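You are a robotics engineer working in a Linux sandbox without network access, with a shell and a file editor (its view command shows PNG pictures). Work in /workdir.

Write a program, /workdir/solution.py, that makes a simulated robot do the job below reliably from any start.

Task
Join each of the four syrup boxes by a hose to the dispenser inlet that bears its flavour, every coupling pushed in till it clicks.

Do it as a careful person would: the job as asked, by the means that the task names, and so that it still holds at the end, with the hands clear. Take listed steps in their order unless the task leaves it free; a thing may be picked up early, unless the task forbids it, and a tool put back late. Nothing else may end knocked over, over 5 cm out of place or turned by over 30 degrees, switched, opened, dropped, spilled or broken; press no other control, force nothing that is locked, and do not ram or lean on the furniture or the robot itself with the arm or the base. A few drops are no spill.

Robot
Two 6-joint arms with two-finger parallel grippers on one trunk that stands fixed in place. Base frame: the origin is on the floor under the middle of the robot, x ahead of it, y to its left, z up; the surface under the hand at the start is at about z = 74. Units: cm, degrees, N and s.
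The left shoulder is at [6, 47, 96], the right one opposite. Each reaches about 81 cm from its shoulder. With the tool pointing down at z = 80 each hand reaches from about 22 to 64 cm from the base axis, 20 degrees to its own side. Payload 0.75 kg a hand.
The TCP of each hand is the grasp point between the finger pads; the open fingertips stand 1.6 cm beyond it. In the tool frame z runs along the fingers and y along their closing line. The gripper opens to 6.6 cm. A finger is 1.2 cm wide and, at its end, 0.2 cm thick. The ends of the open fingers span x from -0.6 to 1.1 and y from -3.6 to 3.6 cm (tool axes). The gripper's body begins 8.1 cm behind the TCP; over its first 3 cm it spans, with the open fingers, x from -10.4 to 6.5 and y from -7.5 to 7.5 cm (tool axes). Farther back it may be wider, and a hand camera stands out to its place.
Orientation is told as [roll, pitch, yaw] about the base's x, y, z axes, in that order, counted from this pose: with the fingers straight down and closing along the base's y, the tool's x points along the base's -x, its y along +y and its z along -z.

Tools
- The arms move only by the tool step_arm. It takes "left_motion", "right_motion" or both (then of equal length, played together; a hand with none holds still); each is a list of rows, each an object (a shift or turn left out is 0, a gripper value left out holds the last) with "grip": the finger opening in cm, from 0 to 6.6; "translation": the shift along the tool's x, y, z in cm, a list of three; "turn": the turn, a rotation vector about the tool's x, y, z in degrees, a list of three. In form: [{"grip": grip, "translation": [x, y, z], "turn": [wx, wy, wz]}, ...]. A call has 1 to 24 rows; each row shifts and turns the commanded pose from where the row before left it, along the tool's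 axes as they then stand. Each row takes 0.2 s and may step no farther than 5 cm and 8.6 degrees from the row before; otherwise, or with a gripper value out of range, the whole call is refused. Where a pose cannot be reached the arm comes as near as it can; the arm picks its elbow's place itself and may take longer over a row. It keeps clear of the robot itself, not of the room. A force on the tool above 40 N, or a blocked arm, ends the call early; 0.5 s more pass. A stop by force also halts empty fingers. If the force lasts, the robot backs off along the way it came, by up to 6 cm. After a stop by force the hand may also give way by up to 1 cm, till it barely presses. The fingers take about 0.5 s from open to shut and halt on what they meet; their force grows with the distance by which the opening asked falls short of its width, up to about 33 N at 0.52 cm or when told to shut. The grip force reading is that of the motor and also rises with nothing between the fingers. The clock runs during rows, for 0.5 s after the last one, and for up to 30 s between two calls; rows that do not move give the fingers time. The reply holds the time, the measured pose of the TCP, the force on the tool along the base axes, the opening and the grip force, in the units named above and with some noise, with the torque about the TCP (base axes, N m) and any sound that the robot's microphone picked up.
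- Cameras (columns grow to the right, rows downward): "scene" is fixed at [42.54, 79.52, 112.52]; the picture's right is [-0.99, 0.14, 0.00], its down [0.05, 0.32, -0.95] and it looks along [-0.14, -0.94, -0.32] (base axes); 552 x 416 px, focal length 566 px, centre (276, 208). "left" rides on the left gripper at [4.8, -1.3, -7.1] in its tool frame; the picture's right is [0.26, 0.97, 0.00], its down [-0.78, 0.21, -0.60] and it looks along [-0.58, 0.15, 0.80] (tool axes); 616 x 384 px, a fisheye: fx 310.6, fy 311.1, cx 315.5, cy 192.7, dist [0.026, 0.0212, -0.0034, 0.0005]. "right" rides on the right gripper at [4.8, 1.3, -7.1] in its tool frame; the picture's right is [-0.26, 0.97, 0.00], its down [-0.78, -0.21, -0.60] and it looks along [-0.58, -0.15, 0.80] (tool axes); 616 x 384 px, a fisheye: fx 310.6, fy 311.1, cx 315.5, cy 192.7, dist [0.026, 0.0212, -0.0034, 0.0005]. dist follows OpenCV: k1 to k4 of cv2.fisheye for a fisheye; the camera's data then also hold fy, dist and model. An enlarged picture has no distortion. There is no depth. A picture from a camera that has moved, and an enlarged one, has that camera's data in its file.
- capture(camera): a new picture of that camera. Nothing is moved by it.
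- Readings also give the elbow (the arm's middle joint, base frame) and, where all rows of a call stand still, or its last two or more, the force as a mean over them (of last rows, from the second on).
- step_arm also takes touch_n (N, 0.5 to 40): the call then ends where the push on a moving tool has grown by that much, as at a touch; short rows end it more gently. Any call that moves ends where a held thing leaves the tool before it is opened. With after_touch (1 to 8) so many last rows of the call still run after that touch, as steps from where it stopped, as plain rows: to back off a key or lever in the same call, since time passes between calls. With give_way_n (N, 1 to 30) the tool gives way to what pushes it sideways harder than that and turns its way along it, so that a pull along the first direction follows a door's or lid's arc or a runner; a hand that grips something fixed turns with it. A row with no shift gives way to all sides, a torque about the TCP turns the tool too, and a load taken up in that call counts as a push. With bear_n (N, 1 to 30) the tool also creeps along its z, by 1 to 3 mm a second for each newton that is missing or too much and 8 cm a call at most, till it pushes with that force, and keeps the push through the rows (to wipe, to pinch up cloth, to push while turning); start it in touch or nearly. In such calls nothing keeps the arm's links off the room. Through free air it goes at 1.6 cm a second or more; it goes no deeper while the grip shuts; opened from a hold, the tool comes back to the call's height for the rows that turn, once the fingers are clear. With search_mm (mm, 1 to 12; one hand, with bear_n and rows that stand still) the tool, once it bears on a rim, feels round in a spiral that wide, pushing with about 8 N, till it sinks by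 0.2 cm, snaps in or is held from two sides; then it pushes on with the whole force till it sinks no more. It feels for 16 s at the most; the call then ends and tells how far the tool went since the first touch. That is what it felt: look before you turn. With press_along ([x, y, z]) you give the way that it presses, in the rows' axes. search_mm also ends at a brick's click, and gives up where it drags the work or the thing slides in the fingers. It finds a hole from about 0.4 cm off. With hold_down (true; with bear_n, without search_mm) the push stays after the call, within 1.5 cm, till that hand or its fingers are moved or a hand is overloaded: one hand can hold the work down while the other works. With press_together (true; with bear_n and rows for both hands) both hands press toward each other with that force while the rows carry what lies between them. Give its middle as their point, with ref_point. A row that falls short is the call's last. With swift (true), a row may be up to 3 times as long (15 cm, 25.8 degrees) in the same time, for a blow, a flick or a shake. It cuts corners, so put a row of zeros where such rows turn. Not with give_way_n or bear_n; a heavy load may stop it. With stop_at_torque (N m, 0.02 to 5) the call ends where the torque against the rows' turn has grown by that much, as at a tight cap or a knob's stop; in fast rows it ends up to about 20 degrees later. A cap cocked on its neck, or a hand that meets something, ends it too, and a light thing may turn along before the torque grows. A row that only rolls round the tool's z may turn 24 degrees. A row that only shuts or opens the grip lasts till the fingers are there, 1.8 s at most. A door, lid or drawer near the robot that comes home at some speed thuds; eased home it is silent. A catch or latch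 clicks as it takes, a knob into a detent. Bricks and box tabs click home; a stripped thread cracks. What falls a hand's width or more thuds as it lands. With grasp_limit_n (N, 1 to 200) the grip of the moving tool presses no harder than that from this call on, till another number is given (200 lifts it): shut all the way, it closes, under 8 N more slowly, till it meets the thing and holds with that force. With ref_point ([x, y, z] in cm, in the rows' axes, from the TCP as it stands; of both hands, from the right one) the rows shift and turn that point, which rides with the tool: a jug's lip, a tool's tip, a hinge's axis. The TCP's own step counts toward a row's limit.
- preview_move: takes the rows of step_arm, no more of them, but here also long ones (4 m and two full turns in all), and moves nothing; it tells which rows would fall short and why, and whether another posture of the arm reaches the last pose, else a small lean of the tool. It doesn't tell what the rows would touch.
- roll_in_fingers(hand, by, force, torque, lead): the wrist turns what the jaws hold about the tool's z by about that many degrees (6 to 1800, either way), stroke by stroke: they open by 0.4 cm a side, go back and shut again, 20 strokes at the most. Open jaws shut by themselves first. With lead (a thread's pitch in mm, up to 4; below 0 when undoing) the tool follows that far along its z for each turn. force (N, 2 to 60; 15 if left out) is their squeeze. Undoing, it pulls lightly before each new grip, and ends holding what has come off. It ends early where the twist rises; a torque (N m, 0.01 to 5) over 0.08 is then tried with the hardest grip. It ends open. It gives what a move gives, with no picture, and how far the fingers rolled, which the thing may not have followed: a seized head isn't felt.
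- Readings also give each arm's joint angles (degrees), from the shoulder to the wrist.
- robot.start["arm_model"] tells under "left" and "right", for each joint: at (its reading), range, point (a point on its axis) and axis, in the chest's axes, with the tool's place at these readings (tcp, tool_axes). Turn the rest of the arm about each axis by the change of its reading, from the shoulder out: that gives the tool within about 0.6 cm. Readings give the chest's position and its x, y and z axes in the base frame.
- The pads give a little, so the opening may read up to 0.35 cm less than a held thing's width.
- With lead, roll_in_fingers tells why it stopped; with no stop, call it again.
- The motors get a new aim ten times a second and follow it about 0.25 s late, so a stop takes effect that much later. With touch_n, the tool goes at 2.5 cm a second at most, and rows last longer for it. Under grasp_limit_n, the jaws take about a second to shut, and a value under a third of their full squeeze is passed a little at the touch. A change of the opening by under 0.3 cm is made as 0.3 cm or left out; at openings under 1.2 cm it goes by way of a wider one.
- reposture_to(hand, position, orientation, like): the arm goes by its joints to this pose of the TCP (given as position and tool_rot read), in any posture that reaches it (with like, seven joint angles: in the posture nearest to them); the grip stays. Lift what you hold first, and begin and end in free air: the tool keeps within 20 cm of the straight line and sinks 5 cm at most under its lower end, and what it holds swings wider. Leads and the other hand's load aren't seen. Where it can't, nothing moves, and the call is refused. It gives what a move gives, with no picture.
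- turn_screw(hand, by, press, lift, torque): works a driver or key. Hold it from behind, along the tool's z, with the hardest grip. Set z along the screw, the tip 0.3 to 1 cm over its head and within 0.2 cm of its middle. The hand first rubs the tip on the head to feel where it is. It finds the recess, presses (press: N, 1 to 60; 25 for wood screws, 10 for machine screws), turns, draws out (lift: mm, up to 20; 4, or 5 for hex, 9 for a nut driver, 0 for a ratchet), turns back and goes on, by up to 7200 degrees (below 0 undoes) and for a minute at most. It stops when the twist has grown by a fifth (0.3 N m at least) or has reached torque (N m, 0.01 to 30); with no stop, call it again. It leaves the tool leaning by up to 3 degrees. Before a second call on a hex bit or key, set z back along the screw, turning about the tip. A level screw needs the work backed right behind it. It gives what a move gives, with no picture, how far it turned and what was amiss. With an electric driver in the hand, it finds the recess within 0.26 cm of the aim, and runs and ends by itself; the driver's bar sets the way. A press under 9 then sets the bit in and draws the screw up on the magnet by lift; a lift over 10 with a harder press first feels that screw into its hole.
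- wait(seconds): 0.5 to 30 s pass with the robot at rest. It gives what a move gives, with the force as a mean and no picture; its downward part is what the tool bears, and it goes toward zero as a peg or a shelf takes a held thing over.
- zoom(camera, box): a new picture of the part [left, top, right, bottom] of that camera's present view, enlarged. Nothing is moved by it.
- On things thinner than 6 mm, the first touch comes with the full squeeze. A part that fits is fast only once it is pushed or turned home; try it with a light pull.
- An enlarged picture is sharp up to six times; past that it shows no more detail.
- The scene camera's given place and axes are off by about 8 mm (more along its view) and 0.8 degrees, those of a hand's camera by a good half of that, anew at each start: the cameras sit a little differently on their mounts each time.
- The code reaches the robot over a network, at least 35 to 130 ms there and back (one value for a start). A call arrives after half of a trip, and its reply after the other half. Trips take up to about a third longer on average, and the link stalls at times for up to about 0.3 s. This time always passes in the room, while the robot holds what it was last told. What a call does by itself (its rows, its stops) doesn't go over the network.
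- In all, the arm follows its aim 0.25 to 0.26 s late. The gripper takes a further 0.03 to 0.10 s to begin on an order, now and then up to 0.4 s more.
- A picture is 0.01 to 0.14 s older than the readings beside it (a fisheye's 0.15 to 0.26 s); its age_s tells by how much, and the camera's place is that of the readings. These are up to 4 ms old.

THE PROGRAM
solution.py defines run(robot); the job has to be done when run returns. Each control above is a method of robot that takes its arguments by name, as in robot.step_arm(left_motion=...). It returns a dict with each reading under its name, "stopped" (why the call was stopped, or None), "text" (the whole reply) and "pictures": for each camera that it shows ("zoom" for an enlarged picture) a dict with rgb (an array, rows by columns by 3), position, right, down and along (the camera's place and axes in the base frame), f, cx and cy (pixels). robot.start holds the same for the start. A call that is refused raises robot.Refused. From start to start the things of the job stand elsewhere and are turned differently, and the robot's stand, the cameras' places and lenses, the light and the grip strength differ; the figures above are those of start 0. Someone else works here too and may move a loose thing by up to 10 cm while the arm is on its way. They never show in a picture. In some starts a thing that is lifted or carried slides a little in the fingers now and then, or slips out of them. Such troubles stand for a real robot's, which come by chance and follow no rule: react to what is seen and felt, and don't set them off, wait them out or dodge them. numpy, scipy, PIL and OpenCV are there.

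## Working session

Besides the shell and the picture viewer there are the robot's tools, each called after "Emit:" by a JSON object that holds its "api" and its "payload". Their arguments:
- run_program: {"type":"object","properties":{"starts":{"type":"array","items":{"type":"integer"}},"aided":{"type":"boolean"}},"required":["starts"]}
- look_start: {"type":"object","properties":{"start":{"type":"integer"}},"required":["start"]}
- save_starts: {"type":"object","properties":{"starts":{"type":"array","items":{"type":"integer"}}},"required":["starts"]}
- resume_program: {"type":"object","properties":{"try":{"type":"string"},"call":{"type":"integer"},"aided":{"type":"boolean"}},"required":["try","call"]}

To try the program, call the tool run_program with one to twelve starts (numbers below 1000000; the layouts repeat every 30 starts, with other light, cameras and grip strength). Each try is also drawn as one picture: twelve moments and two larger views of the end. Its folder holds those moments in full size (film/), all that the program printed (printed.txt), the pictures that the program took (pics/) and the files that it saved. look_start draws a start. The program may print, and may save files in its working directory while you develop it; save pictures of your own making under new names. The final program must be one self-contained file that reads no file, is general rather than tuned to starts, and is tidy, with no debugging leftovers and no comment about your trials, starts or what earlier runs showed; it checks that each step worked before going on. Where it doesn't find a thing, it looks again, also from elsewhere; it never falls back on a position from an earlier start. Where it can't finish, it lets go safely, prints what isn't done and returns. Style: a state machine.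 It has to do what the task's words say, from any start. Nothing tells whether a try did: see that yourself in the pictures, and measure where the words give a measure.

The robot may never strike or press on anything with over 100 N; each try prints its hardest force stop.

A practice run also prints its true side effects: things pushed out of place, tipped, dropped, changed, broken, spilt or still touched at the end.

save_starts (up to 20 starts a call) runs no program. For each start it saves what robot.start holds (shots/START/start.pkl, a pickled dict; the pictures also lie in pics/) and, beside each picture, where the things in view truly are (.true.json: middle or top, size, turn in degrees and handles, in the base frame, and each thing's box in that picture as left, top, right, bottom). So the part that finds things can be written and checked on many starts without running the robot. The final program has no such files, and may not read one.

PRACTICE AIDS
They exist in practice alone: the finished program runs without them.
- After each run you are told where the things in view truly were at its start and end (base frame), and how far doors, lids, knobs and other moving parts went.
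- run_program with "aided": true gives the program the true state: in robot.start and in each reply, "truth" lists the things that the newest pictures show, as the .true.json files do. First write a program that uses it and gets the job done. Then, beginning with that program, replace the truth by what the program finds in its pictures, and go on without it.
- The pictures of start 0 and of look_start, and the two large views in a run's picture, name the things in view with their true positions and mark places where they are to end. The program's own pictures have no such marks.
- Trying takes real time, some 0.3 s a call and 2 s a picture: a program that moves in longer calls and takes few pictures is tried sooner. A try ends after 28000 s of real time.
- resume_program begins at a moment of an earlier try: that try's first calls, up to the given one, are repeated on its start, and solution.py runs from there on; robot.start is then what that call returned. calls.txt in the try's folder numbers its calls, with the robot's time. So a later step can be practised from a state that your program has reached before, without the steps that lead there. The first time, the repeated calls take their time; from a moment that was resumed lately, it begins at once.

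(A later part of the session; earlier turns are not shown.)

```bash
cd /workdir; sed -n 275,312p dev/parts/e_plan.py; cat dev/parts/f_hand.py
```

```text
# ------------------------------------------------------------------ planning

class Grasp(NamedTuple):
    """How the fingers take a lying coupling: `place` cm from its tip, facing its tip or else `backward`.

    A stretch of hose is taken like a coupling that would lie in its place.
    """
    place: float = 3.3
    tilt: float = 25
    roll: float = 0
    opening: float = 3.4
    backward: bool = False
    on_hose: bool = False
    deeper: float = 0

    def upward(self, coupling):
        return -hand_axes(coupling.axis if self.backward else -coupling.axis, 0, self.roll)[:, 2]

    def pose(self, coupling):
        """Where the TCP is when the lower fingertip just reaches the surface that the coupling lies on."""
        tilt, roll = np.radians([self.tilt, self.roll])
        height = 1.67 * np.cos(tilt) + 0.3 * np.sin(tilt) + 0.5 * abs(np.sin(tilt))
        height += ((self.opening / 2 + 0.2) * abs(np.sin(roll)) - 0.9) / np.cos(roll) - self.deeper
        return Pose(coupling.at(self.place) + height * self.upward(coupling),
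                    hand_axes(coupling.axis if self.backward else -coupling.axis, self.tilt, self.roll))

    def clutter(self, area, coupling):
        """How white the map is where the fingertips come down."""
        ahead = 0.012 * self.tilt * (1 if self.backward else -1)
        length, inner = (1.8, 0.95) if self.on_hose else (0.8, 1.45)
        lengths, widths = np.linspace(-length, length, 5) + self.place + ahead, np.linspace(inner, self.opening / 2 + 0.6, 4)
        zones = [coupling.origin + grid(lengths, side * widths, [0]) @ axes_along(coupling.axis) for side in (1, -1)]
        # Fingers that are hardly open wedge themselves in beside the coupling.
        return area.value(area.white, np.array(zones)).mean(1).sum() * (3 if self.on_hose else 0.5 if self.opening < 2.3 else 1)

    def awkwardness(self):
        if self.on_hose:
            return abs(self.tilt - 5) / 12 + (self.roll / 8) ** 2 + 3.4 - self.opening

# ------------------------------------------------------------------ handling a coupling

def hover(arm, goal, **options):
    """Goes to a pose by way of the height at which the hand clears the boxes."""
    above = goal.raised_to(CARRY_HEIGHT + 2)
    arm.follow(arm.route(arm.aim, above if arm.reaches(above) else goal) + [goal], **options)


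def look_from_above(arm, survey, coupling, grasp):
    """How far off the survey this arm finds a coupling, when it looks from just above it."""
    middle, forward = coupling.at(COUPLING.middle), coupling.axis if grasp.backward else -coupling.axis
    for tilt, roll in sorted(itertools.product((0, 12, 25, 35), (0, 12, -12, 24, -24)), key=np.linalg.norm):
        axes = hand_axes(forward, tilt, roll)
        pose = Pose(middle - axes @ (arm.camera + [-8, 0, 22]), axes).raised_to(CARRY_HEIGHT + 1)
        if arm.reaches(pose, spare=1) and survey.obstacles.hand_clearance(pose, 6.6) > 2.5:
            break
    else:
        pose = backed_off(grasp.pose(coupling), 5).raised_to(CARRY_HEIGHT)
    hover(arm, pose, grip=6.6)
    area = HoseMap([arm.picture()], middle - 10, middle + 10)
    offset, likeness = area.offset_from(survey.map, middle, survey.edge)
    note('  above', tilt, roll, offset, likeness)
    keep('above', area, coupling, offset)
    if likeness < 0.4:
        raise Setback('the hoses no longer lie as they did')
    return offset


class Covered(Setback):
    """A close look does not show a coupling in the open."""


def see_coupling(arm, guess, roughly):
    """A lying coupling, from a close look at where it is guessed to be, `roughly` or by an earlier look."""
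    middle, level = guess.at(COUPLING.middle), unit(guess.axis * LEVEL)
    picture = arm.close_up(arm.picture(), middle, 5 if roughly else 4)
    picture.heighten_colours()
    flat, steep = (axes_near(level, (-12, -6, 0, 6, 12), pitches) for pitches in [(-12, -6, 0, 5, 10, 15), (-18, -8, 0, 12, 20, 28)])
    for sideways, deep, axes in [(1.8, 1.5, flat), (2.8, 2, steep)] if roughly else [(0.6, 0.5, [guess.axis]), (0.8, 1.5, flat)]:
        found, share = locate(picture, COUPLING, guess, shifts_in_view(picture, middle, sideways, deep), axes)
        note('  lying', found.origin - guess.origin, found.axis, share)
        if share > 0.62 and found.at(COUPLING.middle)[2] < middle[2] + 2.3:
            return found
    raise Covered('the coupling does not lie open where it was')


def see_stretch(arm, guess, roughly):
    """Likewise a stretch of hose."""
    middle, left = guess.at(COUPLING.middle), axes_along(guess.axis)[1]
    area = HoseMap([arm.picture()], middle - 8, middle + 8)
    options = [lying(middle + aside * left, axis) for axis in axes_near(guess.axis, range(-12, 13, 4))
               for aside in np.linspace(-1, 1, 41) * (2 if roughly else 0.8)]
    found = max(options, key=lambda stretch: area.share(area.white, stretch) - 0.1 * distance(stretch, guess))
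    note('  stretch', found.at(3.1) - middle, area.share(area.white, found))
    keep('above', area, found, 0)
    if area.share(area.white, found) < 0.5:
        raise Setback('the hose does not lie where it was')
    return found


def approach(arm, survey, coupling, grasp):
    """Brings the open fingers over a surveyed coupling; returns that as the hand finds it."""
    coupling = coupling.shifted(look_from_above(arm, survey, coupling, grasp))
    hover(arm, backed_off(grasp.pose(coupling), 5.5), grip=4.2)
    return (see_stretch if grasp.on_hose else see_coupling)(arm, coupling, roughly=True)


def descend(arm, goal, upward, lowest):
    """Lowers the fingers in short steps until they touch something or are down; returns their height above the goal."""
    for _ in range(20):
        height = (arm.pose.position - goal.position) @ upward
        note('   down', arm.pose.position - goal.position, arm.force)
        if arm.force @ upward > 7:
            arm.follow([arm.aim.shifted(0.25 * upward)])
            break
        if height < lowest + 0.2:
            break
        arm.correct(goal.shifted(max(lowest, height - (0.55 if height > 0.6 else 0.25)) * upward))
    return height


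def take(arm, coupling, grasp):
    """Grips a lying coupling from just above it; returns how it lies in the tool's axes."""
    arm.correct(backed_off(grasp.pose(coupling), 3.2))
    coupling = (see_stretch if grasp.on_hose else see_coupling)(arm, coupling, roughly=False)
    goal, upward = grasp.pose(coupling), grasp.upward(coupling)
    arm.correct(goal.shifted(2.4 * upward), grip=grasp.opening)
    # A hose is so thin that the fingertips have to touch the table.
    if descend(arm, goal, upward, -1.2 if grasp.on_hose else 0) > 0.75:
        raise Setback('a finger has come down on something')
    arm.grip(0, grasp_limit_n=15 if grasp.on_hose else 200)
    if 1.3 < arm.opening < 1.6 and not grasp.on_hose:
        # Only the ends of the fingers hold the coupling, above its widest part.
        arm.grip(2.3)
        arm.follow([arm.aim.shifted(-0.6 * upward)])
        arm.grip(0)
    note('  opening', arm.opening)
    check_grip(arm, grasp)
    return coupling.to_tool(arm.pose)


def lift(arm, held, grasp):
    lifted = arm.aim.shifted(2 * UP)
    back = 2 * held.to_base(arm.pose).axis + UP
    arm.follow([lifted, lifted.shifted(back), backed_off(lifted, 5).raised_to(CARRY_HEIGHT)], step=2.5)
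    check_grip(arm, grasp)


def pull(arm, tug):
    """Draws a gently gripped hose along, step by step. A hose that comes taut drags or pries at the fingers; then the hand goes back."""
    offset = arm.aim.position - tug.grasp.pose(tug.stretch).position
    arm.follow([arm.aim.shifted(UP)], grasp_limit_n=3)
    note('  squeeze', arm.squeeze, arm.opening)
    poses, squeeze, opening, drags = [arm.aim], arm.squeeze, arm.opening, [0]
    for pose in tug.way:
        poses += arm.route(poses[-1], pose.shifted(offset))
    steps = [poses[0]]
    for pose in poses[1:]:
        steps += divided(steps[-1], pose, 0.5)
    steps = steps[::-4][::-1]
    for count, step in enumerate(steps):
        way = unit(step.position - arm.aim.position + 1e-9)
        arm.follow([step], step=2.5)
        note('   down', arm.squeeze, arm.force @ way, arm.opening)
        keep('pull', arm, count, len(steps))
        drags.append(-arm.force @ way)
        if arm.squeeze > squeeze + 7 or arm.opening > opening + 0.25 or drags[-1] > 16 or tug.tethered and min(drags[-2:]) > 11:
            arm.follow(steps[count::-1][:6 if tug.tethered else None], step=2.5)
            raise Setback('the hose is caught')
        check_grip(arm, tug.grasp)


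def check_grip(arm, grasp):
    least, most = (0.25, 1.2) if grasp.on_hose else (1.45, 2.0)
    if not least < arm.opening < most:
        raise Setback('the fingers do not hold what they should')


def lay_down(arm, goal):
    hover(arm, goal.shifted(3 * UP), step=3)
    arm.correct(goal.shifted(1.5 * UP))
    arm.correct(goal.shifted(0.3 * UP))
    note('  laid', arm.pose.position - goal.position)


def let_go(arm):
    """Opens the fingers a little and draws them off upward."""
    arm.aim = arm.aim if np.linalg.norm(arm.aim.position - arm.pose.position) < 5 else arm.pose
    arm.grip(np.clip(arm.opening, 3.0, 6.6), grasp_limit_n=200)
    if arm.aim.position[2] < CARRY_HEIGHT:
        clear = backed_off(arm.aim, 5)
        arm.follow([clear, clear.raised_to(CARRY_HEIGHT + 2)], step=2.5)


def see_held(arm, picture, held):
    """The coupling between the fingers, in the tool's axes; where it is not to be made out, it stays as it was `held`."""
    guess = held.to_base(arm.pose)
    coupling, share = refine(picture, COUPLING, guess)
    if share < 0.65:
        shifts = grid(np.arange(-1.4, 1.41, 0.1), np.arange(-0.4, 0.41, 0.1), np.arange(-0.9, 0.91, 0.15))
        pitched = [turn(np.radians(pitch) * arm.pose.axes[:, 1]) @ guess.axis for pitch in range(-30, 31, 5)]
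        coupling, share = max((coupling, share), locate(picture, COUPLING, guess, shifts @ axes_along(guess.axis), pitched),
                              key=lambda fit: fit[1])
    coupling = coupling.to_tool(arm.pose)
    note('  held', coupling, share)
    between_fingers = abs(coupling.at(COUPLING.middle)[1]) < 0.35 and abs(coupling.axis[1]) < 0.2
    return coupling if share > LEAST_SHARE and between_fingers else held


def fingertip_view(arm, overview):
    return arm.close_up(overview, overview.eye + 10 * overview.ray((320, 175)), 3.8)


def search_socket(arm, overview, flavour, guess):
    """The socket of this flavour near the guess, as the overview shows it, or None."""
    middle = guess.at(SOCKET.middle)
    spots = overview.point(np.reshape(colour_spots(overview, flavour, overview.pixels_per_cm(middle), 0.06), (-1, 2)), middle[2])
    for spot in sorted(spots, key=lambda spot: np.linalg.norm(spot - middle))[:2]:
        if np.linalg.norm(spot - middle) < 13:
            socket = fit_socket(arm.close_up(overview, spot, 3.5), flavour, spot, guess.axis, (-16, -8, 0, 8, 16), 2.5)
            note('  spot', spot - middle, socket)
            if socket is not None:
                return socket
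    return None


def find_socket(arm, held, flavour, guess, roll):
    """Carries the coupling to above the socket and looks for it; returns the hold and the socket as seen from there."""
    axes = plugging_pose(held, guess, 0, roll).axes
    for sight in ((-4.5, -7, 20), (-4.5, 7, 20), (-10, -9, 24), (-2, 9, 24)):
        pose = Pose(guess.origin - axes @ (arm.camera + np.multiply(sight, [1, -arm.side, 1])), axes).raised_to(CARRY_HEIGHT)
        if arm.reaches(pose):
            arm.travel(pose, step=3.5)
            overview = arm.picture()
            socket = search_socket(arm, overview, flavour, guess)
            if socket is not None:
                return see_held(arm, fingertip_view(arm, overview), held), socket
    raise Setback('the socket is not to be seen')


class Plugging:
    """Leads a held coupling into a socket by sight, and presses it home."""

    def __init__(self, arm, held, socket, flavour, roll):
        self.arm, self.held, self.socket, self.roll = arm, held, socket, roll
        self.lags, self.twist, self.inside = {}, 0, False
        front, middle = self.pose(4.5), socket.at(SOCKET.middle)
        # A finger may hide the socket.
        for aside in (1.2, 2.4, 0):
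            arm.travel(front.shifted(front.axes @ [0, -aside * arm.side, 0] + 0.7 * UP), step=3)
            self.overview = arm.picture()
            self.socket = fit_socket(arm.close_up(self.overview, middle, 3.5), flavour, middle, socket.axis, range(-10, 11, 5), 1.5)
            if self.socket is not None:
                return
        raise Setback('the socket is lost from sight')

    def pose(self, gap, twist=0):
        return plugging_pose(self.held, self.socket, gap, self.roll + twist)

    def tip(self):
        """How deep the tip is in the socket, and how far off its axis."""
        depth, *aside = axes_along(self.socket.axis) @ (self.arm.pose.to_base(self.held.origin) - self.socket.origin)
        return depth, np.linalg.norm(aside)

    def measure(self, settled):
        """Fits the coupling and, unless that hides it, the socket anew in one picture; a `settled` socket keeps its axis."""
        picture = fingertip_view(self.arm, self.overview)
        self.held = see_held(self.arm, picture, self.held)
        coupling = self.held.to_base(self.arm.pose)
        options = dict(fixed_axis=settled, covered=lambda points: COUPLING.hides(coupling, picture.eye, points))
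        fit = refine(picture, SOCKET, self.socket, **options)
        if 0 < fit[1] < 0.7:
            shifts = shifts_in_view(picture, self.socket.at(SOCKET.middle), 0.8, 0.5)
            axes = axes_near(self.socket.axis, (0,) if settled else (-5, 0, 5))
            fit = max(fit, locate(picture, SOCKET, self.socket, shifts, axes, **options), key=lambda fit: fit[1])
        if fit[1] > LEAST_SHARE:
            self.socket = fit[0]
        note('  socket', *fit, 'tip', *self.tip(), np.degrees(axes_along(self.socket.axis) @ -coupling.axis)[1:])

    def rehearse(self):
        """Twists to and fro in free air, to learn how the joints lag either way."""
        for twist in (-TWIST, TWIST, -TWIST):
            self.arm.follow([self.pose(3, twist)], step=3)
            self.lags[twist] = self.arm.lag()
        self.arm.follow([self.pose(3)], step=3)

    def line_up(self):
        for gap in (2.4, 1.7, 1.1, 0.5, 0.35, 0.25):
            self.arm.correct(self.pose(gap))
            self.measure(settled=gap < 1.5)
            if gap < 1 and self.tip()[1] < 0.1:
                return

    def enter(self):
        """Pushes straight on from before the mouth; returns whether the tip has gone in."""
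        arm = self.arm
        arm.correct(self.pose(0.05))
        lag, axis = arm.lag(), self.socket.axis
        for force in (3, 6, 9, 12, 15, 18):
            pose = self.pose(-np.clip(self.tip()[0] + 0.15, 0, STEM_LENGTH))
            arm.follow([arm.pressing(pose, lag, force * axis, self.socket.origin)], step=3)
            note('   straight', force, *self.tip(), np.array(arm.reply[arm.name + '_force']))
            if self.tip()[0] > 0.7 or self.tip()[1] > 0.5:
                break
        self.measure(settled=True)
        return self.tip()[0] > 0.3 and self.tip()[1] < 0.25

    def strokes(self, forces):
        """Presses with these forces in turn while twisting to and fro, which eases the seal; yields after each stroke."""
        arm = self.arm
        for force, twist in itertools.product(forces, (TWIST, -TWIST, TWIST, -TWIST)):
            gap = -min(self.tip()[0], STEM_LENGTH + 0.3)
            arm.follow([arm.pressing(self.pose(gap, angle), self.lags[twist], force * self.socket.axis, self.socket.origin)
                        for angle in np.linspace(self.twist, twist, 5)], step=3)
            self.twist = twist
            note('   stroke', force, twist, *self.tip(), np.array(arm.reply[arm.name + '_force']), arm.clicks)
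            yield

    def ease_off(self):
        arm = self.arm
        arm.follow([arm.pressing(arm.pose, np.mean(list(self.lags.values()), 0), np.zeros(3), self.socket.origin)], step=3)

    def press_home(self):
        """Returns whether the coupling has clicked home; if not, it is out of the socket again."""
        clicks = self.arm.clicks
        self.inside = self.inside or self.enter()
        if self.inside and self.arm.clicks == clicks:
            for _ in self.strokes((12, 14, 16, 18, 20, 22, 24)):
                if self.arm.clicks > clicks or self.tip()[1] > 0.7:
                    break
        if self.arm.clicks > clicks:
            self.ease_off()
            return True
        self.draw_out()
        return False

    def draw_out(self):
        if self.tip()[0] > 0.3 and not any(self.tip()[0] < 0 for _ in self.strokes((-6, -10, -14, -17, -20))):
            self.ease_off()
            self.inside = True
            raise Setback('the coupling neither clicks nor comes out')
        self.inside = False
        self.arm.follow([self.pose(1.5, self.twist), self.pose(3)], step=2)
        self.twist = 0

    def take_again(self):
        """Lets go of the coupling, which sticks half way in the socket, and grips it anew."""
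        arm, grasp = self.arm, Grasp(tilt=np.clip(tilt_of(self.held), 25, 35), roll=self.roll, opening=2.7)
        coupling = Line(self.socket.at(0.8), -self.socket.axis)
        let_go(arm)
        hover(arm, backed_off(grasp.pose(coupling), 5.5), grip=4.2)
        self.inside = False
        coupling = see_coupling(arm, coupling, roughly=True)
        self.held, self.inside, self.twist = take(arm, coupling, grasp._replace(deeper=0.5)), True, 0
        self.socket = self.socket.shifted(self.held.to_base(arm.pose).at(0.8) - self.socket.origin)
        self.measure(settled=True)
```

```bash
cd /workdir; cat dev/parts/d_map.py
```

```text
# ------------------------------------------------------------------ a map of the hoses

def join_views(pictures):
    """Turns pictures taken from one spot so that each agrees with the one before."""
    finder, matcher = cv2.SIFT_create(contrastThreshold=0.02), cv2.BFMatcher(crossCheck=True)
    features = [finder.detectAndCompute(picture.rgb, picture.clear.astype('u1')) for picture in pictures]
    for i in range(1, len(pictures)):
        (known_points, known), (new_points, new) = features[i - 1], features[i]
        if min(len(known_points), len(new_points)) < 10:
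            continue
        pairs = np.array([(known_points[match.queryIdx].pt, new_points[match.trainIdx].pt)
                          for match in matcher.match(known, new)]) + 0.5
        wanted = unit(pictures[i - 1].point(pairs[:, 0], TABLE + 2) - pictures[i].eye)
        seen = pictures[i].ray(pairs[:, 1])
        correction, over_table = np.eye(3), wanted[:, 0] > -0.1
        for tolerance in np.radians([7, 3, 1.5, 0.7, 0.35]):
            agree = over_table & (np.linalg.norm(seen @ correction.T - wanted, axis=1) < tolerance)
            if agree.sum() >= 6:
                correction = Rotation.align_vectors(wanted[agree], seen[agree])[0].as_matrix()
        pictures[i].axes = pictures[i].axes @ correction.T


def disc(diameter):
    return cv2.getStructuringElement(cv2.MORPH_ELLIPSE, (int(diameter) | 1,) * 2)


class Map:
    """A level plane as the pictures show it, between two corners; columns run along x and rows along y."""
    CELL = 0.2

    def __init__(self, pictures, low, high, height):
        self.low, self.height = np.array(low[:2]), height
        size = ((np.array(high[:2]) - self.low) / self.CELL).astype(int)
        self.points = self.point(np.indices(size).T + 0.5)
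        total, weights = 0, 1e-9
        for picture in pictures:
            pixels = picture.project(self.points)
            weight = sample(cv2.distanceTransform(picture.clear.astype('u1'), cv2.DIST_L2, 3), pixels) ** 4
            total, weights = total + weight[..., None] * sample(picture.rgb, pixels), weights + weight
        self.clear = weights > 0.5
        nearest = ndimage.distance_transform_edt(~self.clear, return_distances=False, return_indices=True)
        self.log = np.log(total / weights[..., None] + 15).astype('f4')[tuple(nearest)]

    def point(self, cells):
        return np.concatenate([self.low + self.CELL * cells, np.full(cells[..., :1].shape, self.height)], -1)

    def value(self, image, points):
        cells = (points[..., :2] - self.low) / self.CELL
        return sample(image, cells.reshape(-1, cells.shape[-2], 2)).reshape(points.shape[:-1] + image.shape[2:])


def front_direction(area, flavour, socket):
    """The axis of a socket, from the level edges of the coloured label above it."""
    likeness = cv2.GaussianBlur(colour_likeness(area, flavour), (0, 0), 1.5)
    dy, dx = np.gradient(likeness)
    near = (np.abs(area.points - socket - [8, 0, 0]) < [5.5, 12, 1]).all(2)
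    slants = np.degrees(np.arctan(dy[near] / (dx[near] + 1e-9)))
    votes, edges = np.histogram(slants, 71, (-35.5, 35.5), weights=np.hypot(dx, dy)[near] ** 2)
    return heading(np.radians(edges[ndimage.gaussian_filter1d(votes, 2).argmax()] + 0.5))


def front_spots(area):
    """The coloured spots on a map at the sockets' height that have no other, such as a label's, in front of them."""
    spots = [(flavour, area.point(spot)) for flavour in FLAVOURS for spot in colour_spots(area, flavour, 1 / area.CELL, 0.11)]
    return [(flavour, point) for flavour, point in spots
            if not any(point[0] - other[0] > max(2, 0.6 * abs(point[1] - other[1])) for _, other in spots)]


def find_sockets(area):
    """The spouts of the boxes and the inlets that the map shows, by flavour and kind."""
    spots, sockets = front_spots(area), {}
    for flavour, point in spots:
        in_row = any(name != flavour and 3.5 < np.linalg.norm(other - point) < 7 for name, other in spots)
        sockets.setdefault((flavour, 'inlet' if in_row else 'box'), point)
    row = sorted((point for (_, kind), point in sockets.items() if kind == 'inlet'), key=lambda point: point[1])
    if len(row) < 3:
        raise Setback('the inlets are not in sight')
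    for (flavour, kind), point in sockets.items():
        axis = front_direction(area, flavour, point) if kind == 'box' else unit(np.cross(row[-1] - row[0], UP))
        sockets[flavour, kind] = Line(point - SOCKET.middle * axis, axis)
    return sockets


def track_sockets(area, known):
    """The known sockets where the map shows them, and the keys of those it does show; the others shift with the rest."""
    spots = front_spots(area)
    shifts = {key: [point - line.at(SOCKET.middle) for flavour, point in spots if flavour == key[0]] for key, line in known.items()}
    small = [shift for options in shifts.values() for shift in options if np.linalg.norm(shift) < 7]
    if len(small) < 2:
        raise Setback('the sockets are not in sight')
    common = np.median(small, 0)
    sockets, seen = {}, set()
    for key, line in known.items():
        # A box may have been moved aside; a spot that lies farther back is its label.
        near = [shift for shift in shifts[key] if np.linalg.norm(shift - common) < (12 if key[1] == 'box' else 2.5)
                and (shift - common)[0] < 3]
        sockets[key] = line.shifted(min(near, key=lambda shift: shift[0] + 0.3 * np.linalg.norm(shift - common), default=common))
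        seen.update([key] if near else [])
    return sockets, seen


class Hose(NamedTuple):
    """A way that a hose may run, in steps of 1 cm, from one coupling to the other."""
    start: Line
    path: np.ndarray
    end: Line
    cost: float

    def hangs(self, edge):
        """Whether the way leaves the table before the hose's end."""
        return self.path[-1, 0] < edge and len(self.path) < HOSE_LENGTH - 7

    def dearer(self, by):
        return self._replace(cost=self.cost + by)


class Front(NamedTuple):
    """The ends of the cheapest ways of one length along a hose, and which ends of the front before they go on from."""
    points: np.ndarray
    angles: np.ndarray
    costs: np.ndarray
    parents: np.ndarray


def path_through(fronts, index):
    """The way that leads to this end of the last front."""
    path = []
    for front in fronts[::-1]:
        path.append(front.points[index])
        index = front.parents[index]
    return np.array(path[::-1])


class HoseMap(Map):
    """Where the white hoses and their couplings lie."""
    ANGLES = np.radians(np.arange(0, 360, 7.5))
    BENDS = np.radians([-30, -23, -17, -12, -7, -3, 0, 3, 7, 12, 17, 23, 30])
    BEAM = 2500

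    def __init__(self, pictures, low, high):
        super().__init__(pictures, low, high, TABLE + 0.7)
        self.eye = pictures[-1].eye
        self.grey = self.log.min(2)
        grey = cv2.GaussianBlur(self.grey, (0, 0), 0.5)
        ground = cv2.morphologyEx(cv2.medianBlur(grey, 5), cv2.MORPH_CLOSE, disc(0.6 / self.CELL))
        lighter = grey - cv2.morphologyEx(ground, cv2.MORPH_OPEN, disc(4.4 / self.CELL))
        contrast = np.maximum(cv2.GaussianBlur(cv2.dilate(lighter, disc(2.6 / self.CELL)), (0, 0), 3), 0.45)
        self.white = np.clip(2 * lighter / contrast - 0.5, 0, 1) * self.clear
        xx, xy, yy = (-6 * ndimage.gaussian_filter(grey, 1.3, order=order) / contrast for order in ((0, 2), (1, 1), (2, 0)))
        self.ridges = np.dstack([(xx + yy) / 2, (yy - xx) / 2, -xy])
        self.beige = cv2.medianBlur(255 * (self.log[..., 0] - self.log[..., 2] > 0.2).astype('u1'), 25) > 0
        self.room = self.CELL * ndimage.distance_transform_edt(self.clear & (self.white < 0.6)).astype('f4')
        self.taken, self.toll = 0 * self.white, 1.5 * (1 - self.white)

    @cached_property
    def coupling_scores(self):
        return np.array([self.coupling_score(angle) for angle in self.ANGLES])

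    def drawn(self, paths, width):
        """An image that is 1 along these paths."""
        cells = [((path[:, :2] - self.low) / self.CELL).astype('i4') for path in paths]
        return cv2.polylines(np.zeros_like(self.white), cells, False, 1, round(width / self.CELL))

    def mark_taken(self, paths):
        """Marks the ways of hoses that are done with, which later traces will shun."""
        self.taken = self.drawn(paths, 1.2)
        self.toll += 0.7 * self.taken

    def image_of(self, point):
        """Where a raised point shows on the map."""
        return self.eye + (point - self.eye) * (self.eye[2] - self.height) / (self.eye[2] - point[2])

    def sector(self, angles):
        return np.round(angles / self.ANGLES[1]).astype(int) % len(self.ANGLES)

    def coupling_score(self, angle):
        """For each cell, how much it looks like the middle of a coupling whose hose leaves at this angle."""
        offsets = (np.indices((55, 55)).T - 27) * self.CELL
        along, aside = offsets @ heading(angle)[:2], np.abs(offsets @ heading(angle + np.pi / 2)[:2])
        kernel = 0
        for first, last, inner, outer, weight in COUPLING_ZONES:
            zone = np.clip(np.min([along - first, last - along, aside - inner, outer - aside], 0) / self.CELL + 0.5, 0, 1)
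            kernel = kernel + weight * zone / zone.sum()
        return cv2.filter2D(self.white, -1, kernel.astype('f4')) - 0.3 - 0.4 * self.beige

    def score(self, coupling):
        """How much the map looks like this coupling."""
        sector = self.sector(np.arctan2(*coupling.axis[1::-1]))
        return self.value(self.coupling_scores[sector], coupling.at(COUPLING.middle)[None, None]).item()

    def share(self, image, stretch):
        """The mean of an image along a straight stretch of hose."""
        cells = stretch.at(COUPLING.middle) + grid(np.linspace(-2, 2, 9), [-0.3, 0, 0.3], [0]) @ axes_along(stretch.axis)
        return self.value(image, cells[None]).mean()

    def crowding(self, middles, axes):
        """How near to other hoses couplings would lie at these places."""
        bodies = middles[:, None] + np.arange(-3, 4)[:, None] * axes[:, None]
        return (2.5 - np.minimum(self.value(self.room, bodies), 2.5)).mean(1) ** 2

    def couplings(self, least):
        """The couplings with at least this score, the clearest first."""
        best = self.coupling_scores.max(0)
        peaks = [tuple(peak) for peak in np.argwhere((best > least) & (best == cv2.dilate(best, disc(2.6 / self.CELL))))]
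        return [lying(self.points[peak], heading(self.ANGLES[self.coupling_scores[(..., *peak)].argmax()]))
                for peak in sorted(peaks, key=lambda peak: -best[peak])]

    def trace(self, coupling, count):
        """A beam search along the white ridges from a coupling's rear: its front after each of so many steps of 1 cm."""
        aside, bend = grid(np.arange(-1.2, 1.3, 0.2), np.radians([-15, 0, 15])).T
        points = self.image_of(coupling.at(COUPLING_LENGTH)) + aside[:, None] * axes_along(coupling.axis)[1]
        angles, costs, fronts, tolls = np.arctan2(*coupling.axis[1::-1]) + bend, aside ** 2, [], self.toll
        # A hose has straight legs and a bend in its middle.
        for stiffness in np.interp(np.abs(np.arange(count) - HOSE_LENGTH / 2), [BEND_HALF, BEND_HALF + 4], [SOFT, STIFF]):
            if len(fronts) == HOSE_LENGTH // 2:
                # The second leg seldom runs right along the first.
                tolls = tolls + 0.7 * self.drawn([path_through(fronts, 0)[:20]], 0.8)
            angles = angles[:, None] + self.BENDS
            ahead, left = np.cos(angles), np.sin(angles)
            ways = np.dstack([ahead, left, 0 * angles])
            points = points[:, None] + ways
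            mean, cosine, sine = np.moveaxis(self.value(self.ridges, points), -1, 0)
            ridge = np.clip(0.5 * mean + 1.5 * (cosine * (ahead ** 2 - left ** 2) + sine * 2 * ahead * left), 0, 1)
            toll = (self.value(tolls, points) + self.value(tolls, points - ways / 2)) / 2
            costs = (costs[:, None] + toll + 0.8 - ridge + stiffness * self.BENDS ** 2).ravel()
            order = np.argsort(costs)[:5 * self.BEAM]
            points, angles = points.reshape(-1, 3)[order], angles.ravel()[order]
            states = np.round(points[:, :2] / 0.3) @ [1e6, 1e3] + self.sector(angles)
            kept = np.sort(np.unique(states, return_index=True)[1])[:self.BEAM]
            points, angles, costs = points[kept], angles[kept], costs[order[kept]]
            fronts.append(Front(points, angles, costs, order[kept] // len(self.BENDS)))
        return fronts

    def follow(self, coupling, edge):
        """The likely ways of the hose that leaves this coupling; one may hang over the table's edge, one may end unseen."""
        rear = coupling.at(COUPLING_LENGTH)
        length = HOSE_LENGTH + 0.7 * (rear - self.image_of(rear)) @ coupling.axis
        fronts, arrivals, hanging, blind = self.trace(coupling, int(length) + 7), [], [], []
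        for count, (points, angles, costs, _) in enumerate(fronts, 1):
            ways = np.c_[np.cos(angles), np.sin(angles), 0 * angles]
            for i in np.flatnonzero((points[:, 0] < edge - 1.5) & (ways[:, 0] < -0.5) & (count < length))[:1]:
                hanging.append((costs[i] + HANGING, count, i, lying(points[i] - (length + 3 - count) * X, X)))
            if count > length - 7:
                middles = points + (COUPLING_LENGTH - COUPLING.middle) * ways
                columns, rows = np.clip((middles[:, :2] - self.low) / self.CELL, 0, np.array(self.white.shape[::-1]) - 1).astype(int).T
                scores = self.coupling_scores[self.sector(angles + np.pi), rows, columns]
                totals = costs + UNLIKENESS * (1 - np.maximum(scores, 0)) + 0.15 * (count - length) ** 2
                arrivals += [(totals[i], count, i, lying(middles[i], -ways[i])) for i in np.flatnonzero(scores > 0.35)[:150]]
                blind += [(totals[i], count, i, lying(middles[i], -ways[i])) for i in [totals.argmin()]]
        hoses = []
        for total, count, index, end in sorted(arrivals + sorted(hanging)[:1] + sorted(blind)[:1], key=lambda arrival: arrival[0]):
            if len(hoses) < 6 and not any(same_coupling(end, hose.end) for hose in hoses):
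                hoses.append(Hose(coupling, path_through(fronts[:count], index), end, total))
        return hoses

    def shade(self, path, i):
        """How dark a hose gets around this point of its path, as it does where another lies on it."""
        offsets = grid([0], np.arange(-0.5, 0.51, 0.1), [0])[:, None] + grid(np.arange(-1.2, 1.21, 0.15), [0], [0])
        return -max(self.value(self.grey, path[i] + offsets @ axes_along(axis)).min(1).max()
                    for axis in axes_near(unit(path[i + 1] - path[i - 1]), (-8, 0, 8)))

    def crossings(self, path, other):
        """The index on either path of each place where they meet, and whether the first may be the lower one there."""
        gaps = cdist(path[1:-1], other[1:-1])
        meetings = np.argwhere((gaps < 0.9) & (gaps == ndimage.minimum_filter(gaps, 7))) + 1
        return [(i, j, self.shade(path, i) > self.shade(other, j) - 0.04) for i, j in meetings]

    def offset_from(self, earlier, point, edge):
        """How far the surroundings of a point of an earlier map lie off on this one, and how alike they look."""
        reach = 5.6
        around = (np.indices(np.array(self.white.shape[::-1]) + 2 * round(reach / self.CELL)).T + 0.5) - reach / self.CELL
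        now, fits = cv2.GaussianBlur(self.white, (0, 0), 2), []
        table = (self.clear & (self.points[..., 0] > min(edge, point[0] - 1))).astype('f4')
        for angle in np.radians([-8, -4, 0, 4, 8]):
            points = point + (self.point(around) - point) @ turn(angle * UP)
            before = cv2.GaussianBlur(earlier.value(earlier.white, points), (0, 0), 2)
            likeness = np.nan_to_num(cv2.matchTemplate(before, now, cv2.TM_CCOEFF_NORMED, mask=table))
            offsets = reach - self.CELL * np.indices(likeness.shape[::-1]).T
            likeness -= 0.003 * (offsets ** 2).sum(2)
            fits.append((likeness.max(), *offsets.reshape(-1, 2)[likeness.argmax()]))
        likeness, *offset = max(fits)
        return np.array([*offset, 0]), likeness


def lying(middle, axis):
    return Line(np.r_[middle[:2], TABLE + 0.9] - COUPLING.middle * axis, axis)


def untraced(coupling):
    """The first stretch of a coupling's hose, taken to be straight."""
    return Hose(coupling, coupling.at(COUPLING_LENGTH + np.arange(6, 0, -1)[:, None]), coupling, UNTRACED)


def same_coupling(a, b):
    along, aside, _ = axes_along(a.axis) @ (a.at(COUPLING.middle) - b.at(COUPLING.middle))
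    return abs(along) < 3 and abs(aside) < 1.2 and a.axis @ b.axis > 0.7


HOSE_LENGTH = 54
BEND_HALF, SOFT, STIFF = 7, 4, 30
# What it costs to take for a coupling something wholly unlike one, to do without seeing one, and without a traced way.
UNLIKENESS, HANGING, UNTRACED = 14, 17, 32
# Around a coupling's middle: from, to (toward the hose), inner, outer (to either side), weight of whiteness there.
COUPLING_ZONES = [(-1.3, 1.3, -1, 0.4, 0.3), (-1.3, 1.3, 0.4, 0.8, 0.7), (-1.3, 1.3, 1.25, 1.7, -0.4),
                  (-2.9, -2.1, -1, 1.0, -0.5), (-4.4, -3.4, -1, 0.7, -0.2), (1.9, 3.2, 0.6, 1.0, -0.6), (3, 5, -1, 0.3, 0.3)]
```

```bash
cd /workdir; cat dev/parts/c_arm.py; cat dev/dbg.py; cat dev/sum.py
```

```text
# ------------------------------------------------------------------ the arms

# The hand's housing, its rail, the motor with the wrist, and the camera: from and to along each of the tool's axes.
HAND_BODY = np.concatenate([grid(*(np.linspace(low, high, int((high - low) / 2.5) + 2) for low, high in part)) for part in (
    [(-10.4, -5), (-2.4, 2.4), (-14, -9.3)], [(-3, 3), (-7.5, 7.5), (-10.5, -7.6)],
    [(-3.3, 3), (-3, 3), (-28, -10)], [(3.5, 7), (-3.3, 3.3), (-10, -6.5)])])


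class Arm:
    """One arm: its kinematics, its newest readings and the pose that it is told to keep."""
    JOINTS = [0, 1, 3, 4, 5, 6]
    STIFFNESS = np.array([75, 230, 250, 55, 90, 17]) * 100.0
    REACH = 58.5
    LEAST_WRIST_BEND = np.radians(14)
    TRUNK_FRONT, TRUNK_TOP = 16.8, 90

    def __init__(self, robot, name):
        self.robot, self.name = robot, name
        self.side = 1 if name == 'left' else -1
        model = robot.start['arm_model'][name]
        chest = Pose(np.array(robot.start['chest position']), np.array(robot.start['chest axes']).T)
        self.home_angles = np.radians(model['at'])[self.JOINTS]
        self.limits = np.radians(model['range'])[self.JOINTS]
        self.pivots = chest.to_base(np.array(model['point'])[self.JOINTS])
        self.hinges = unit(np.array(model['axis'])[self.JOINTS] @ chest.axes.T)
        self.home = Pose(chest.to_base(np.array(model['tcp'])), chest.axes @ np.array(model['tool_axes']).T)
        self.shoulder = self.pivots[1]
        self.wrist = self.home.to_tool(self.pivots[4])
        self.clicks = 0
        self.read(robot.start)
        self.aim = self.pose
        self.camera = self.pose.to_tool(np.array(robot.start['pictures'][name]['position']))
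        self.camera_error, self.calibrated = np.zeros(3), False

    def read(self, reply):
        self.reply = reply
        self.clicks += 'snap' in reply['text']
        rotation = Rotation.from_euler('xyz', reply[self.name + '_tool_rot'], degrees=True).as_matrix()
        self.pose = Pose(np.array(reply[self.name + '_position']), rotation @ HAND_DOWN)
        self.angles = np.radians(reply[self.name + '_joint angles'])[self.JOINTS]
        self.opening, self.squeeze = reply[self.name + '_opening'], reply[self.name + '_grasp_force']
        self.force = np.array(reply[self.name + '_force'])

    def forward(self, angles):
        """The tool's pose and the Jacobian at these joint angles."""
        rotation, shift, hinges, pivots = np.eye(3), np.zeros(3), [], []
        steps = turn(self.hinges * (angles - self.home_angles)[:, None])
        for hinge, pivot, step in zip(self.hinges, self.pivots, steps):
            hinges.append(rotation @ hinge)
            pivots.append(rotation @ pivot + shift)
            rotation = rotation @ step
            shift = pivots[-1] - rotation @ pivot
        pose = Pose(rotation @ self.home.position + shift, rotation @ self.home.axes)
        return pose, np.c_[np.cross(hinges, pose.position - pivots), hinges].T

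    def solve(self, pose):
        """The joint angles for a pose, with the elbow up and the wrist bent downward."""
        angles = self.home_angles.copy()
        now, wanted = self.pivots[4] - self.shoulder, pose.to_base(self.wrist) - self.shoulder
        angles[0] += self.hinges[0, 2] * (np.arctan2(wanted[1], wanted[0]) - np.arctan2(now[1], now[0]))
        for _ in range(6):
            reached, jacobian = self.forward(angles)
            wrist = reached.to_base(self.wrist)
            slopes = jacobian[:3, :3] + np.cross(jacobian[3:, :3].T, wrist - reached.position).T
            angles[:3] += np.clip(np.linalg.solve(slopes, self.shoulder + wanted - wrist), -0.6, 0.6)
        angles[3:] = 0
        straight, jacobian = self.forward(angles)
        forearm, hinge, fingers = jacobian[3:, 3:].T
        frame = np.array([forearm, hinge, np.cross(forearm, hinge)])
        rest = frame @ pose.axes @ straight.axes.T @ frame.T
        angles[3:] = Rotation.from_matrix(rest).as_euler('XYX') * [1, 1, np.sign(forearm @ fingers)]
        return angles

    def stretch(self, pose):
        return np.linalg.norm(pose.to_base(self.wrist) - self.shoulder)

    def reaches(self, pose, spare=0.0):
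        x, _, z = pose.to_base(HAND_BODY).T
        blocked = (x < self.TRUNK_FRONT + 0.4 * spare) & (z < self.TRUNK_TOP) | (z < TABLE + 1.5)
        if blocked.any() or not 22 < self.stretch(pose) < self.REACH - spare:
            return False
        angles = self.solve(pose)
        margins = 0.1 + spare * np.array([0, 0, 0, 0, 0, 0.15])
        within = (angles > self.limits[:, 0] + margins) & (angles < self.limits[:, 1] - margins)
        return within.all() and angles[4] > self.LEAST_WRIST_BEND + np.radians(3 * spare)

    def route(self, start, goal):
        """Poses along a smooth motion of the joints that does not sag below the straight way."""
        first, last = self.solve(start), self.solve(goal)
        count = int(np.degrees(np.abs(last - first).max()) / 4) + 1
        poses = []
        for share in np.arange(1, count) / count:
            height = start.position[2] + share * (goal.position[2] - start.position[2])
            poses.append(self.forward(first + share * (last - first))[0].raised_to(height))
        return poses + [goal]

    def follow(self, poses, step=4.5, grip=None, **options):
        """Goes straight from pose to pose. Any stop but an awaited touch is a setback."""
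        aims = [self.aim]
        for goal in poses:
            aims += divided(aims[-1], goal, step)
        rows = [{'translation': list(a.to_tool(b.position)), 'turn': list(np.degrees(turn_vector(a.axes.T @ b.axes)))}
                for a, b in zip(aims, aims[1:])]
        rows.append({})
        if grip is not None:
            rows[0]['grip'] = grip
        for first in range(0, len(rows), 24):
            self.read(self.robot.step_arm(**{self.name + '_motion': rows[first:first + 24]}, **options))
            if 'lies on the row' in self.reply['text']:
                way = unit(aims[-1].position - aims[0].position)
                self.aim = aims[0].shifted((self.pose.position - aims[0].position) @ way * way)
                return
            if self.reply['stopped'] or 'out of reach' in self.reply['text']:
                note('STOP', self.name, self.reply['stopped'], self.pose.position, aims[-1].position)
                self.aim = self.pose
                raise Setback(self.reply['stopped'] or 'a pose is out of reach')
        self.aim = aims[-1]

    def travel(self, goal, **options):
        self.follow(self.route(self.aim, goal), **options)

    def correct(self, goal, **options):
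        """Moves the aim by what the readings lack of the goal, which makes up for friction and sag."""
        aim = Pose(self.aim.position + goal.position - self.pose.position, goal.axes @ self.pose.axes.T @ self.aim.axes)
        self.follow([aim], step=1.5, **options)

    def renew_aim(self):
        """Tells the robot the aim outright, since rows only add to an aim that stops may have changed."""
        angles = Rotation.from_matrix(self.aim.axes @ HAND_DOWN).as_euler('xyz', degrees=True)
        self.read(self.robot.reposture_to(hand=self.name, position=list(self.aim.position), orientation=list(angles),
                                          like=self.reply[self.name + '_joint angles']))

    def grip(self, opening, **options):
        self.follow([], grip=opening, **options)

    def lag(self):
        """By how much friction and load keep each joint from its aim."""
        return self.solve(self.aim) - self.solve(self.pose)

    def pressing(self, pose, lag, force, point):
        """The aim at which the soft joints, held at this pose and lagging so, exert this force through this point."""
        angles = self.solve(pose)
        torques = self.forward(angles)[1].T @ np.r_[force, np.cross(point - pose.position, force)]
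        return self.forward(angles + lag + torques / self.STIFFNESS)[0]

    def calibrate_camera(self):
        """Learns from a picture of the open fingers where the camera really sits on the hand."""
        picture = Picture(self.robot.capture(camera=self.name)['pictures'][self.name])
        picture.eye, picture.axes = self.pose.to_tool(picture.eye), picture.axes @ self.pose.axes
        shifts = grid(*[np.arange(-1.8, 1.81, 0.15)] * 3)
        line, share = locate(picture, Fingers(self.opening), Line(np.zeros(3), X), shifts, [X], 0.12, fixed_axis=True)
        if share > 0.6:
            self.camera, self.camera_error, self.calibrated = picture.eye - line.origin, line.origin, True
        note('  camera', self.name, line.origin, share)

    def develop(self, data):
        picture = Picture(data)
        picture.eye -= self.pose.axes @ self.camera_error
        picture.leave_out(Fingers(self.opening), self.pose)
        return picture

    def picture(self):
        return self.develop(self.robot.capture(camera=self.name)['pictures'][self.name])

    def close_up(self, overview, point, radius):
        """An enlarged picture of the surroundings of a point in the overview."""
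        half = np.clip(radius * overview.pixels_per_cm(point), 52, 150)
        centre = np.clip(overview.project(point), half, overview.size - half)
        box = [int(value) for value in (*(centre - half), *(centre + half))]
        return self.develop(self.robot.zoom(camera=self.name, box=box)['pictures']['zoom'])


# ---- development helpers
import pickle
np.set_printoptions(precision=2, suppress=True, linewidth=220)
def fmt(a):
    if isinstance(a, Line): return f'L({a.origin} {a.axis})'
    if isinstance(a, (float, np.floating)): return f'{a:.2f}'
    return str(a)
def note(*a):
    with open('log.txt', 'a') as f: print(*[fmt(x) for x in a], f'#{_count[0]}', file=f)
_count = [0]
def save_img(name, rgb):
    _count[0] += 1
    cv2.imwrite(f'd{_count[0]:03d}_{name}.jpg', rgb[..., ::-1], [1, 88])
def draw_fit(picture, shape, line, text=''):
    im = (255 * (picture.rgb / 255.) ** 0.7).astype('u1').copy()
    im[~picture.clear, 2] = 120
    for u in picture.project(shape.outline(line, picture.eye)[0]):
        if np.isfinite(u).all() and np.abs(u).max() < 5000: cv2.circle(im, (int(u[0]), int(u[1])), 1, (255, 0, 0), -1)
    cv2.putText(im, text, (5, 40), 0, 0.8, (255, 255, 0), 2)
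    return im
_locate, _refine, _inside = locate, refine, [0]
def locate(picture, shape, *a, **k):
    _inside[0] = 1; r = _locate(picture, shape, *a, **k); _inside[0] = 0
    if r[1] < 0.65 and shape in (SOCKET, COUPLING):
        st = {**{k: v for k, v in picture.__dict__.items() if k not in ('log', 'rgb', 'clear')}, 'rgb': cv2.imencode('.png', picture.rgb)[1], 'clear': np.packbits(picture.clear)}
        pickle.dump((st, shape is SOCKET, tuple(a[0])), open(f'l{_count[0] + 1:03d}.pkl', 'wb'))
    save_img('loc_' + ('S' if shape is SOCKET else 'C'), draw_fit(picture, shape, r[0], f'{r[1]:.2f}')); return r
def refine(picture, shape, *a, **k):
    r = _refine(picture, shape, *a, **k)
    if not _inside[0]: save_img('ref_' + ('S' if shape is SOCKET else 'C'), draw_fit(picture, shape, r[0], f'{r[1]:.2f}'))
    return r
def truth_marks(things, C=None, S=None):
    C = [] if C is None else C; S = {} if S is None else S
    for t in things:
        if t['name'] == 'syrup hose': hose = t
        if 'coupling' in t['name']:
            c = np.array(t['centre']); k = np.array(hose['corners']); d = np.linalg.norm(k - c, axis=1); a = unit(k[d.argmin()] - c)
            if d.min() < 3.2 and not any(np.linalg.norm(o.at(2.85) - c) < 1 for o in C): C.append(Line(c - 2.85 * a, a))
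        if 'box' in t['name']:
            a = heading(np.radians(t['yaw'] + 90)); S[t['name'].split()[0], 'box'] = Line(np.array([*t['centre'][:2], 78.2]) - 11.6 * a, a)
        if 'disp' in t['name']:
            for n, dy in zip(('mint', 'lemon', 'grape', 'peach'), (7.5, 2.5, -2.5, -7.5)): S[n, 'inlet'] = Line(np.array([t['centre'][0] - 11.6, t['centre'][1] + dy, 78.2]), X)
    return C, S

def topdown(m, im=None, k=2):
    if im is None: im=np.clip(np.exp(m.log)-15,0,255).astype('u1')
    elif im.ndim==2: im=np.dstack([(np.clip(im,0,1)*255).astype('u1')]*3)
    out=cv2.resize(np.ascontiguousarray(np.swapaxes(im,0,1)[::-1,::-1]),None,fx=k,fy=k)
    def px(p):
        c=(np.asarray(p)[...,:2]-m.low)/m.CELL*k
        return np.stack([out.shape[1]-c[...,1],out.shape[0]-c[...,0]],-1).round().astype(int)
    return out,px
_kept = {}
def draw_survey(s, ends=(), coupling=None, text=''):
    im, px = topdown(s.map, k=1.5)
    for k, l in s.sockets.items(): cv2.line(im, px(s.map.image_of(l.origin)), px(s.map.image_of(l.at(2))), (0, 0, 0), 1)
    for c in s.loose: cv2.circle(im, px(c.at(3.1)), 1 + int(2.5 * s.certainty(c)), (0, 160, 0), -1)
    cv2.line(im, px([s.edge, -99]), px([s.edge, 99]), (255, 128, 0), 1)
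    for hose, col in zip(ends[:2], ((255, 0, 0), (0, 0, 255))):
        if len(hose.path) > 1: cv2.polylines(im, [px(hose.path)], False, col, 1)
    for _, path, end, cost in ends[:3]:
        cv2.putText(im, f'{cost:.0f}', px(end.at(-1.5)), 0, .5, (255, 255, 0), 1)
    if coupling is not None: cv2.circle(im, px(coupling.at(3.1)), 13, (255, 0, 255), 1)
    cv2.putText(im, text, (5, im.shape[0] - 8), 0, .55, (255, 255, 0), 2)
    return im
_truths = []
_picture = Arm.picture
def _pic(self):
    r = self.robot.capture(camera=self.name); _truths.append(r.get('truth')); del _truths[:-5]
    return self.develop(r['pictures'][self.name])
Arm.picture = _pic
def true_hoses(truths):
    H = {}
    for t in truths:
        if isinstance(t, dict): t = t.get('things') or sum([v for v in t.values() if isinstance(v, list)], [])
        hose = None
        for x in t or []:
            if x['name'] == 'syrup hose':
                c = np.array(x['centre']); hose = next((k for k in H if np.linalg.norm(c - k) < 0.6), tuple(c)); H.setdefault(hose, [])
            if 'coupling' in x['name'] and hose is not None and not any(np.linalg.norm(np.array(x['centre']) - o) < 0.6 for o in H[hose]): H[hose].append(np.array(x['centre']))
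    return list(H.values())
def judge(j):
    H = _kept.get('truth')
    if not H or j.grasp.on_hose: return ''
    p = j.coupling.at(2.85); d, h, c = min(((np.linalg.norm((c - p)[:2]) + 3 * (c[2] > 77.5), i, k) for i, h in enumerate(H) for k, c in enumerate(h)))
    other = [o for k, o in enumerate(H[h]) if k != c]; low = [o for h in H for o in h if o[2] < 73]
    good = (other and np.linalg.norm(other[0] - j.survey.plugged[j.anchor].at(2.85)) < 5) if j.anchor else not (other and other[0][2] > 77.9)
    return f'true {d:.1f} ' + ('' if good and d < 4.5 else 'WRONG ') + ('LOW' if low else '')
def keep(what, *a):
    if what == 'survey':
        pictures, j, side = a; _count[0] += 1; _kept.pop('ends', None); _kept['truth'] = true_hoses(_truths)
        state = [{**{k: v for k, v in p.__dict__.items() if k not in ('log', 'rgb', 'clear')}, 'rgb': cv2.imencode('.png', p.rgb)[1], 'clear': np.packbits(p.clear)} for p in pictures]
        pickle.dump(dict(pictures=state, known={k: tuple(v) for k, v in j.sockets.items()}, plugged=set(j.plugged), side=side, truth=_kept['truth'], correction=j.corrections[side],
                         target=j.target, hint=j.hint and (tuple(j.hint.place), j.hint.weight)), open(f's{_count[0]:03d}.pkl', 'wb'))
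        note('  survey', f's{_count[0]:03d}')
    if what == 'ends': _kept['ends'] = a[1]
    if what == 'plan':
        j, arm = a; note('  judge', judge(j))
        im = draw_survey(j.survey, _kept.get('ends', ()), j.coupling, f'{_count[0] + 1} {j.target[0]} {j.target[1]} {arm.name} {j.after_pick.__name__}')
        if j.grasp.on_hose:
            px = topdown(j.survey.map, k=1.5)[1]; t = j.tug; g = t.stretch.at(3.1); cv2.polylines(im, [px([g] + [p.position for p in t.way])], False, (0, 255, 255), 2); t.hint and cv2.line(im, px(t.hint.place.at(1)), px(t.hint.place.at(5.7)), (0, 255, 0), 2)
        save_img('map', im)
    if what == 'above':
        area, c, off = a; im, px = topdown(area, k=3); cv2.line(im, px(c.shifted(off).origin), px(c.shifted(off).at(5.7)), (255, 0, 0), 1); save_img('above', im)
    if what == 'final':
        j = a[0]; print('rounds', j.rounds, 'setbacks', j.attempt, 'plugged', len(j.plugged)); pairs = set()
        for side in (1, -1):
            try:
                j.survey_side(side); save_img('map', draw_survey(j.survey, text='final'))
                for h in _kept['truth']:
                    keys = [min(j.sockets, key=lambda k: np.linalg.norm(j.sockets[k].at(-1.4) - c)) if abs(c[2] - 78.2) < 0.25 else ('loose', '') for c in h]
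                    if len(keys) == 2: pairs.add(' '.join(sorted(k[0][:2] + k[1][:1] for k in keys)))
            except Setback as e: note('final', e)
        note('PAIRS', sorted(pairs)); j.use(j.arms[1])

Job.MOST_ROUNDS = 32
_recover = Job.recover
def _rec(self, *a):
    if self.attempt >= 10: self.rounds = 99
    return _recover(self, *a)
Job.recover = _rec
"""sum.py RUNPREFIX : one line a round"""
import sys,glob,re
for d in sorted(glob.glob(f'/workdir/runs/{sys.argv[1]}*')):
    print('==',d.split('/')[-1]); row=''; tgt=''; n=0; f=''
    for l in open(d+'/log.txt'):
        l=l.rstrip(); k=l.split('#')[-1]
        if l.startswith('  ends'):
            c=[float(x) for x in re.findall(r'(-?[\d.]+)@',l)]; tgt='m%.0f '%(c[1]-c[0]) if len(c)>1 else 'm- '
        if l.startswith('  target'): tgt=''.join(w[0] for w in re.findall(r"'(\w+)'",l)[:2])+' '+tgt
        if l.startswith('  plan'):
            g=re.search(r'place=([\d.]+), tilt=(-?\d+), roll=(-?\d+), opening=([\d.]+), backward=(\w)',l).groups()
            row+=f" | {tgt}{l.split()[2][0].upper()}"+('' if 'carry' in l else ' TUG#'+k if 'draw_free' in l else ' shift')+(' ?' if 'doubtful' in l else '')+('' if g[0]=='3.3' and g[4]=='F' or g[0]=='3.1' else f' p{g[0]}'+'b'*(g[4]=='T')); tgt=''; n=0
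        if l.startswith('  judge'): row+=' WRONG#'+k if 'WRONG' in l else ''; row+=' LOW' if 'LOW' in l else ''
        if l.startswith('PAIRS') or l.startswith('EMPTY'): row+=' || '+l
        if l.startswith('   str'): n+=1; f=l.split()[1]
        if l.startswith('PLUGGED'): row+=' OK'+('' if n<13 else f'({n},{f})')
        if l.startswith('SETBACK'): row+=' !!'+tgt+' '.join(w for w in l.split()[1:-1] if w not in('the','is','a','to','be'))[:44]+' #'+k; tgt=''
    print(row)
```

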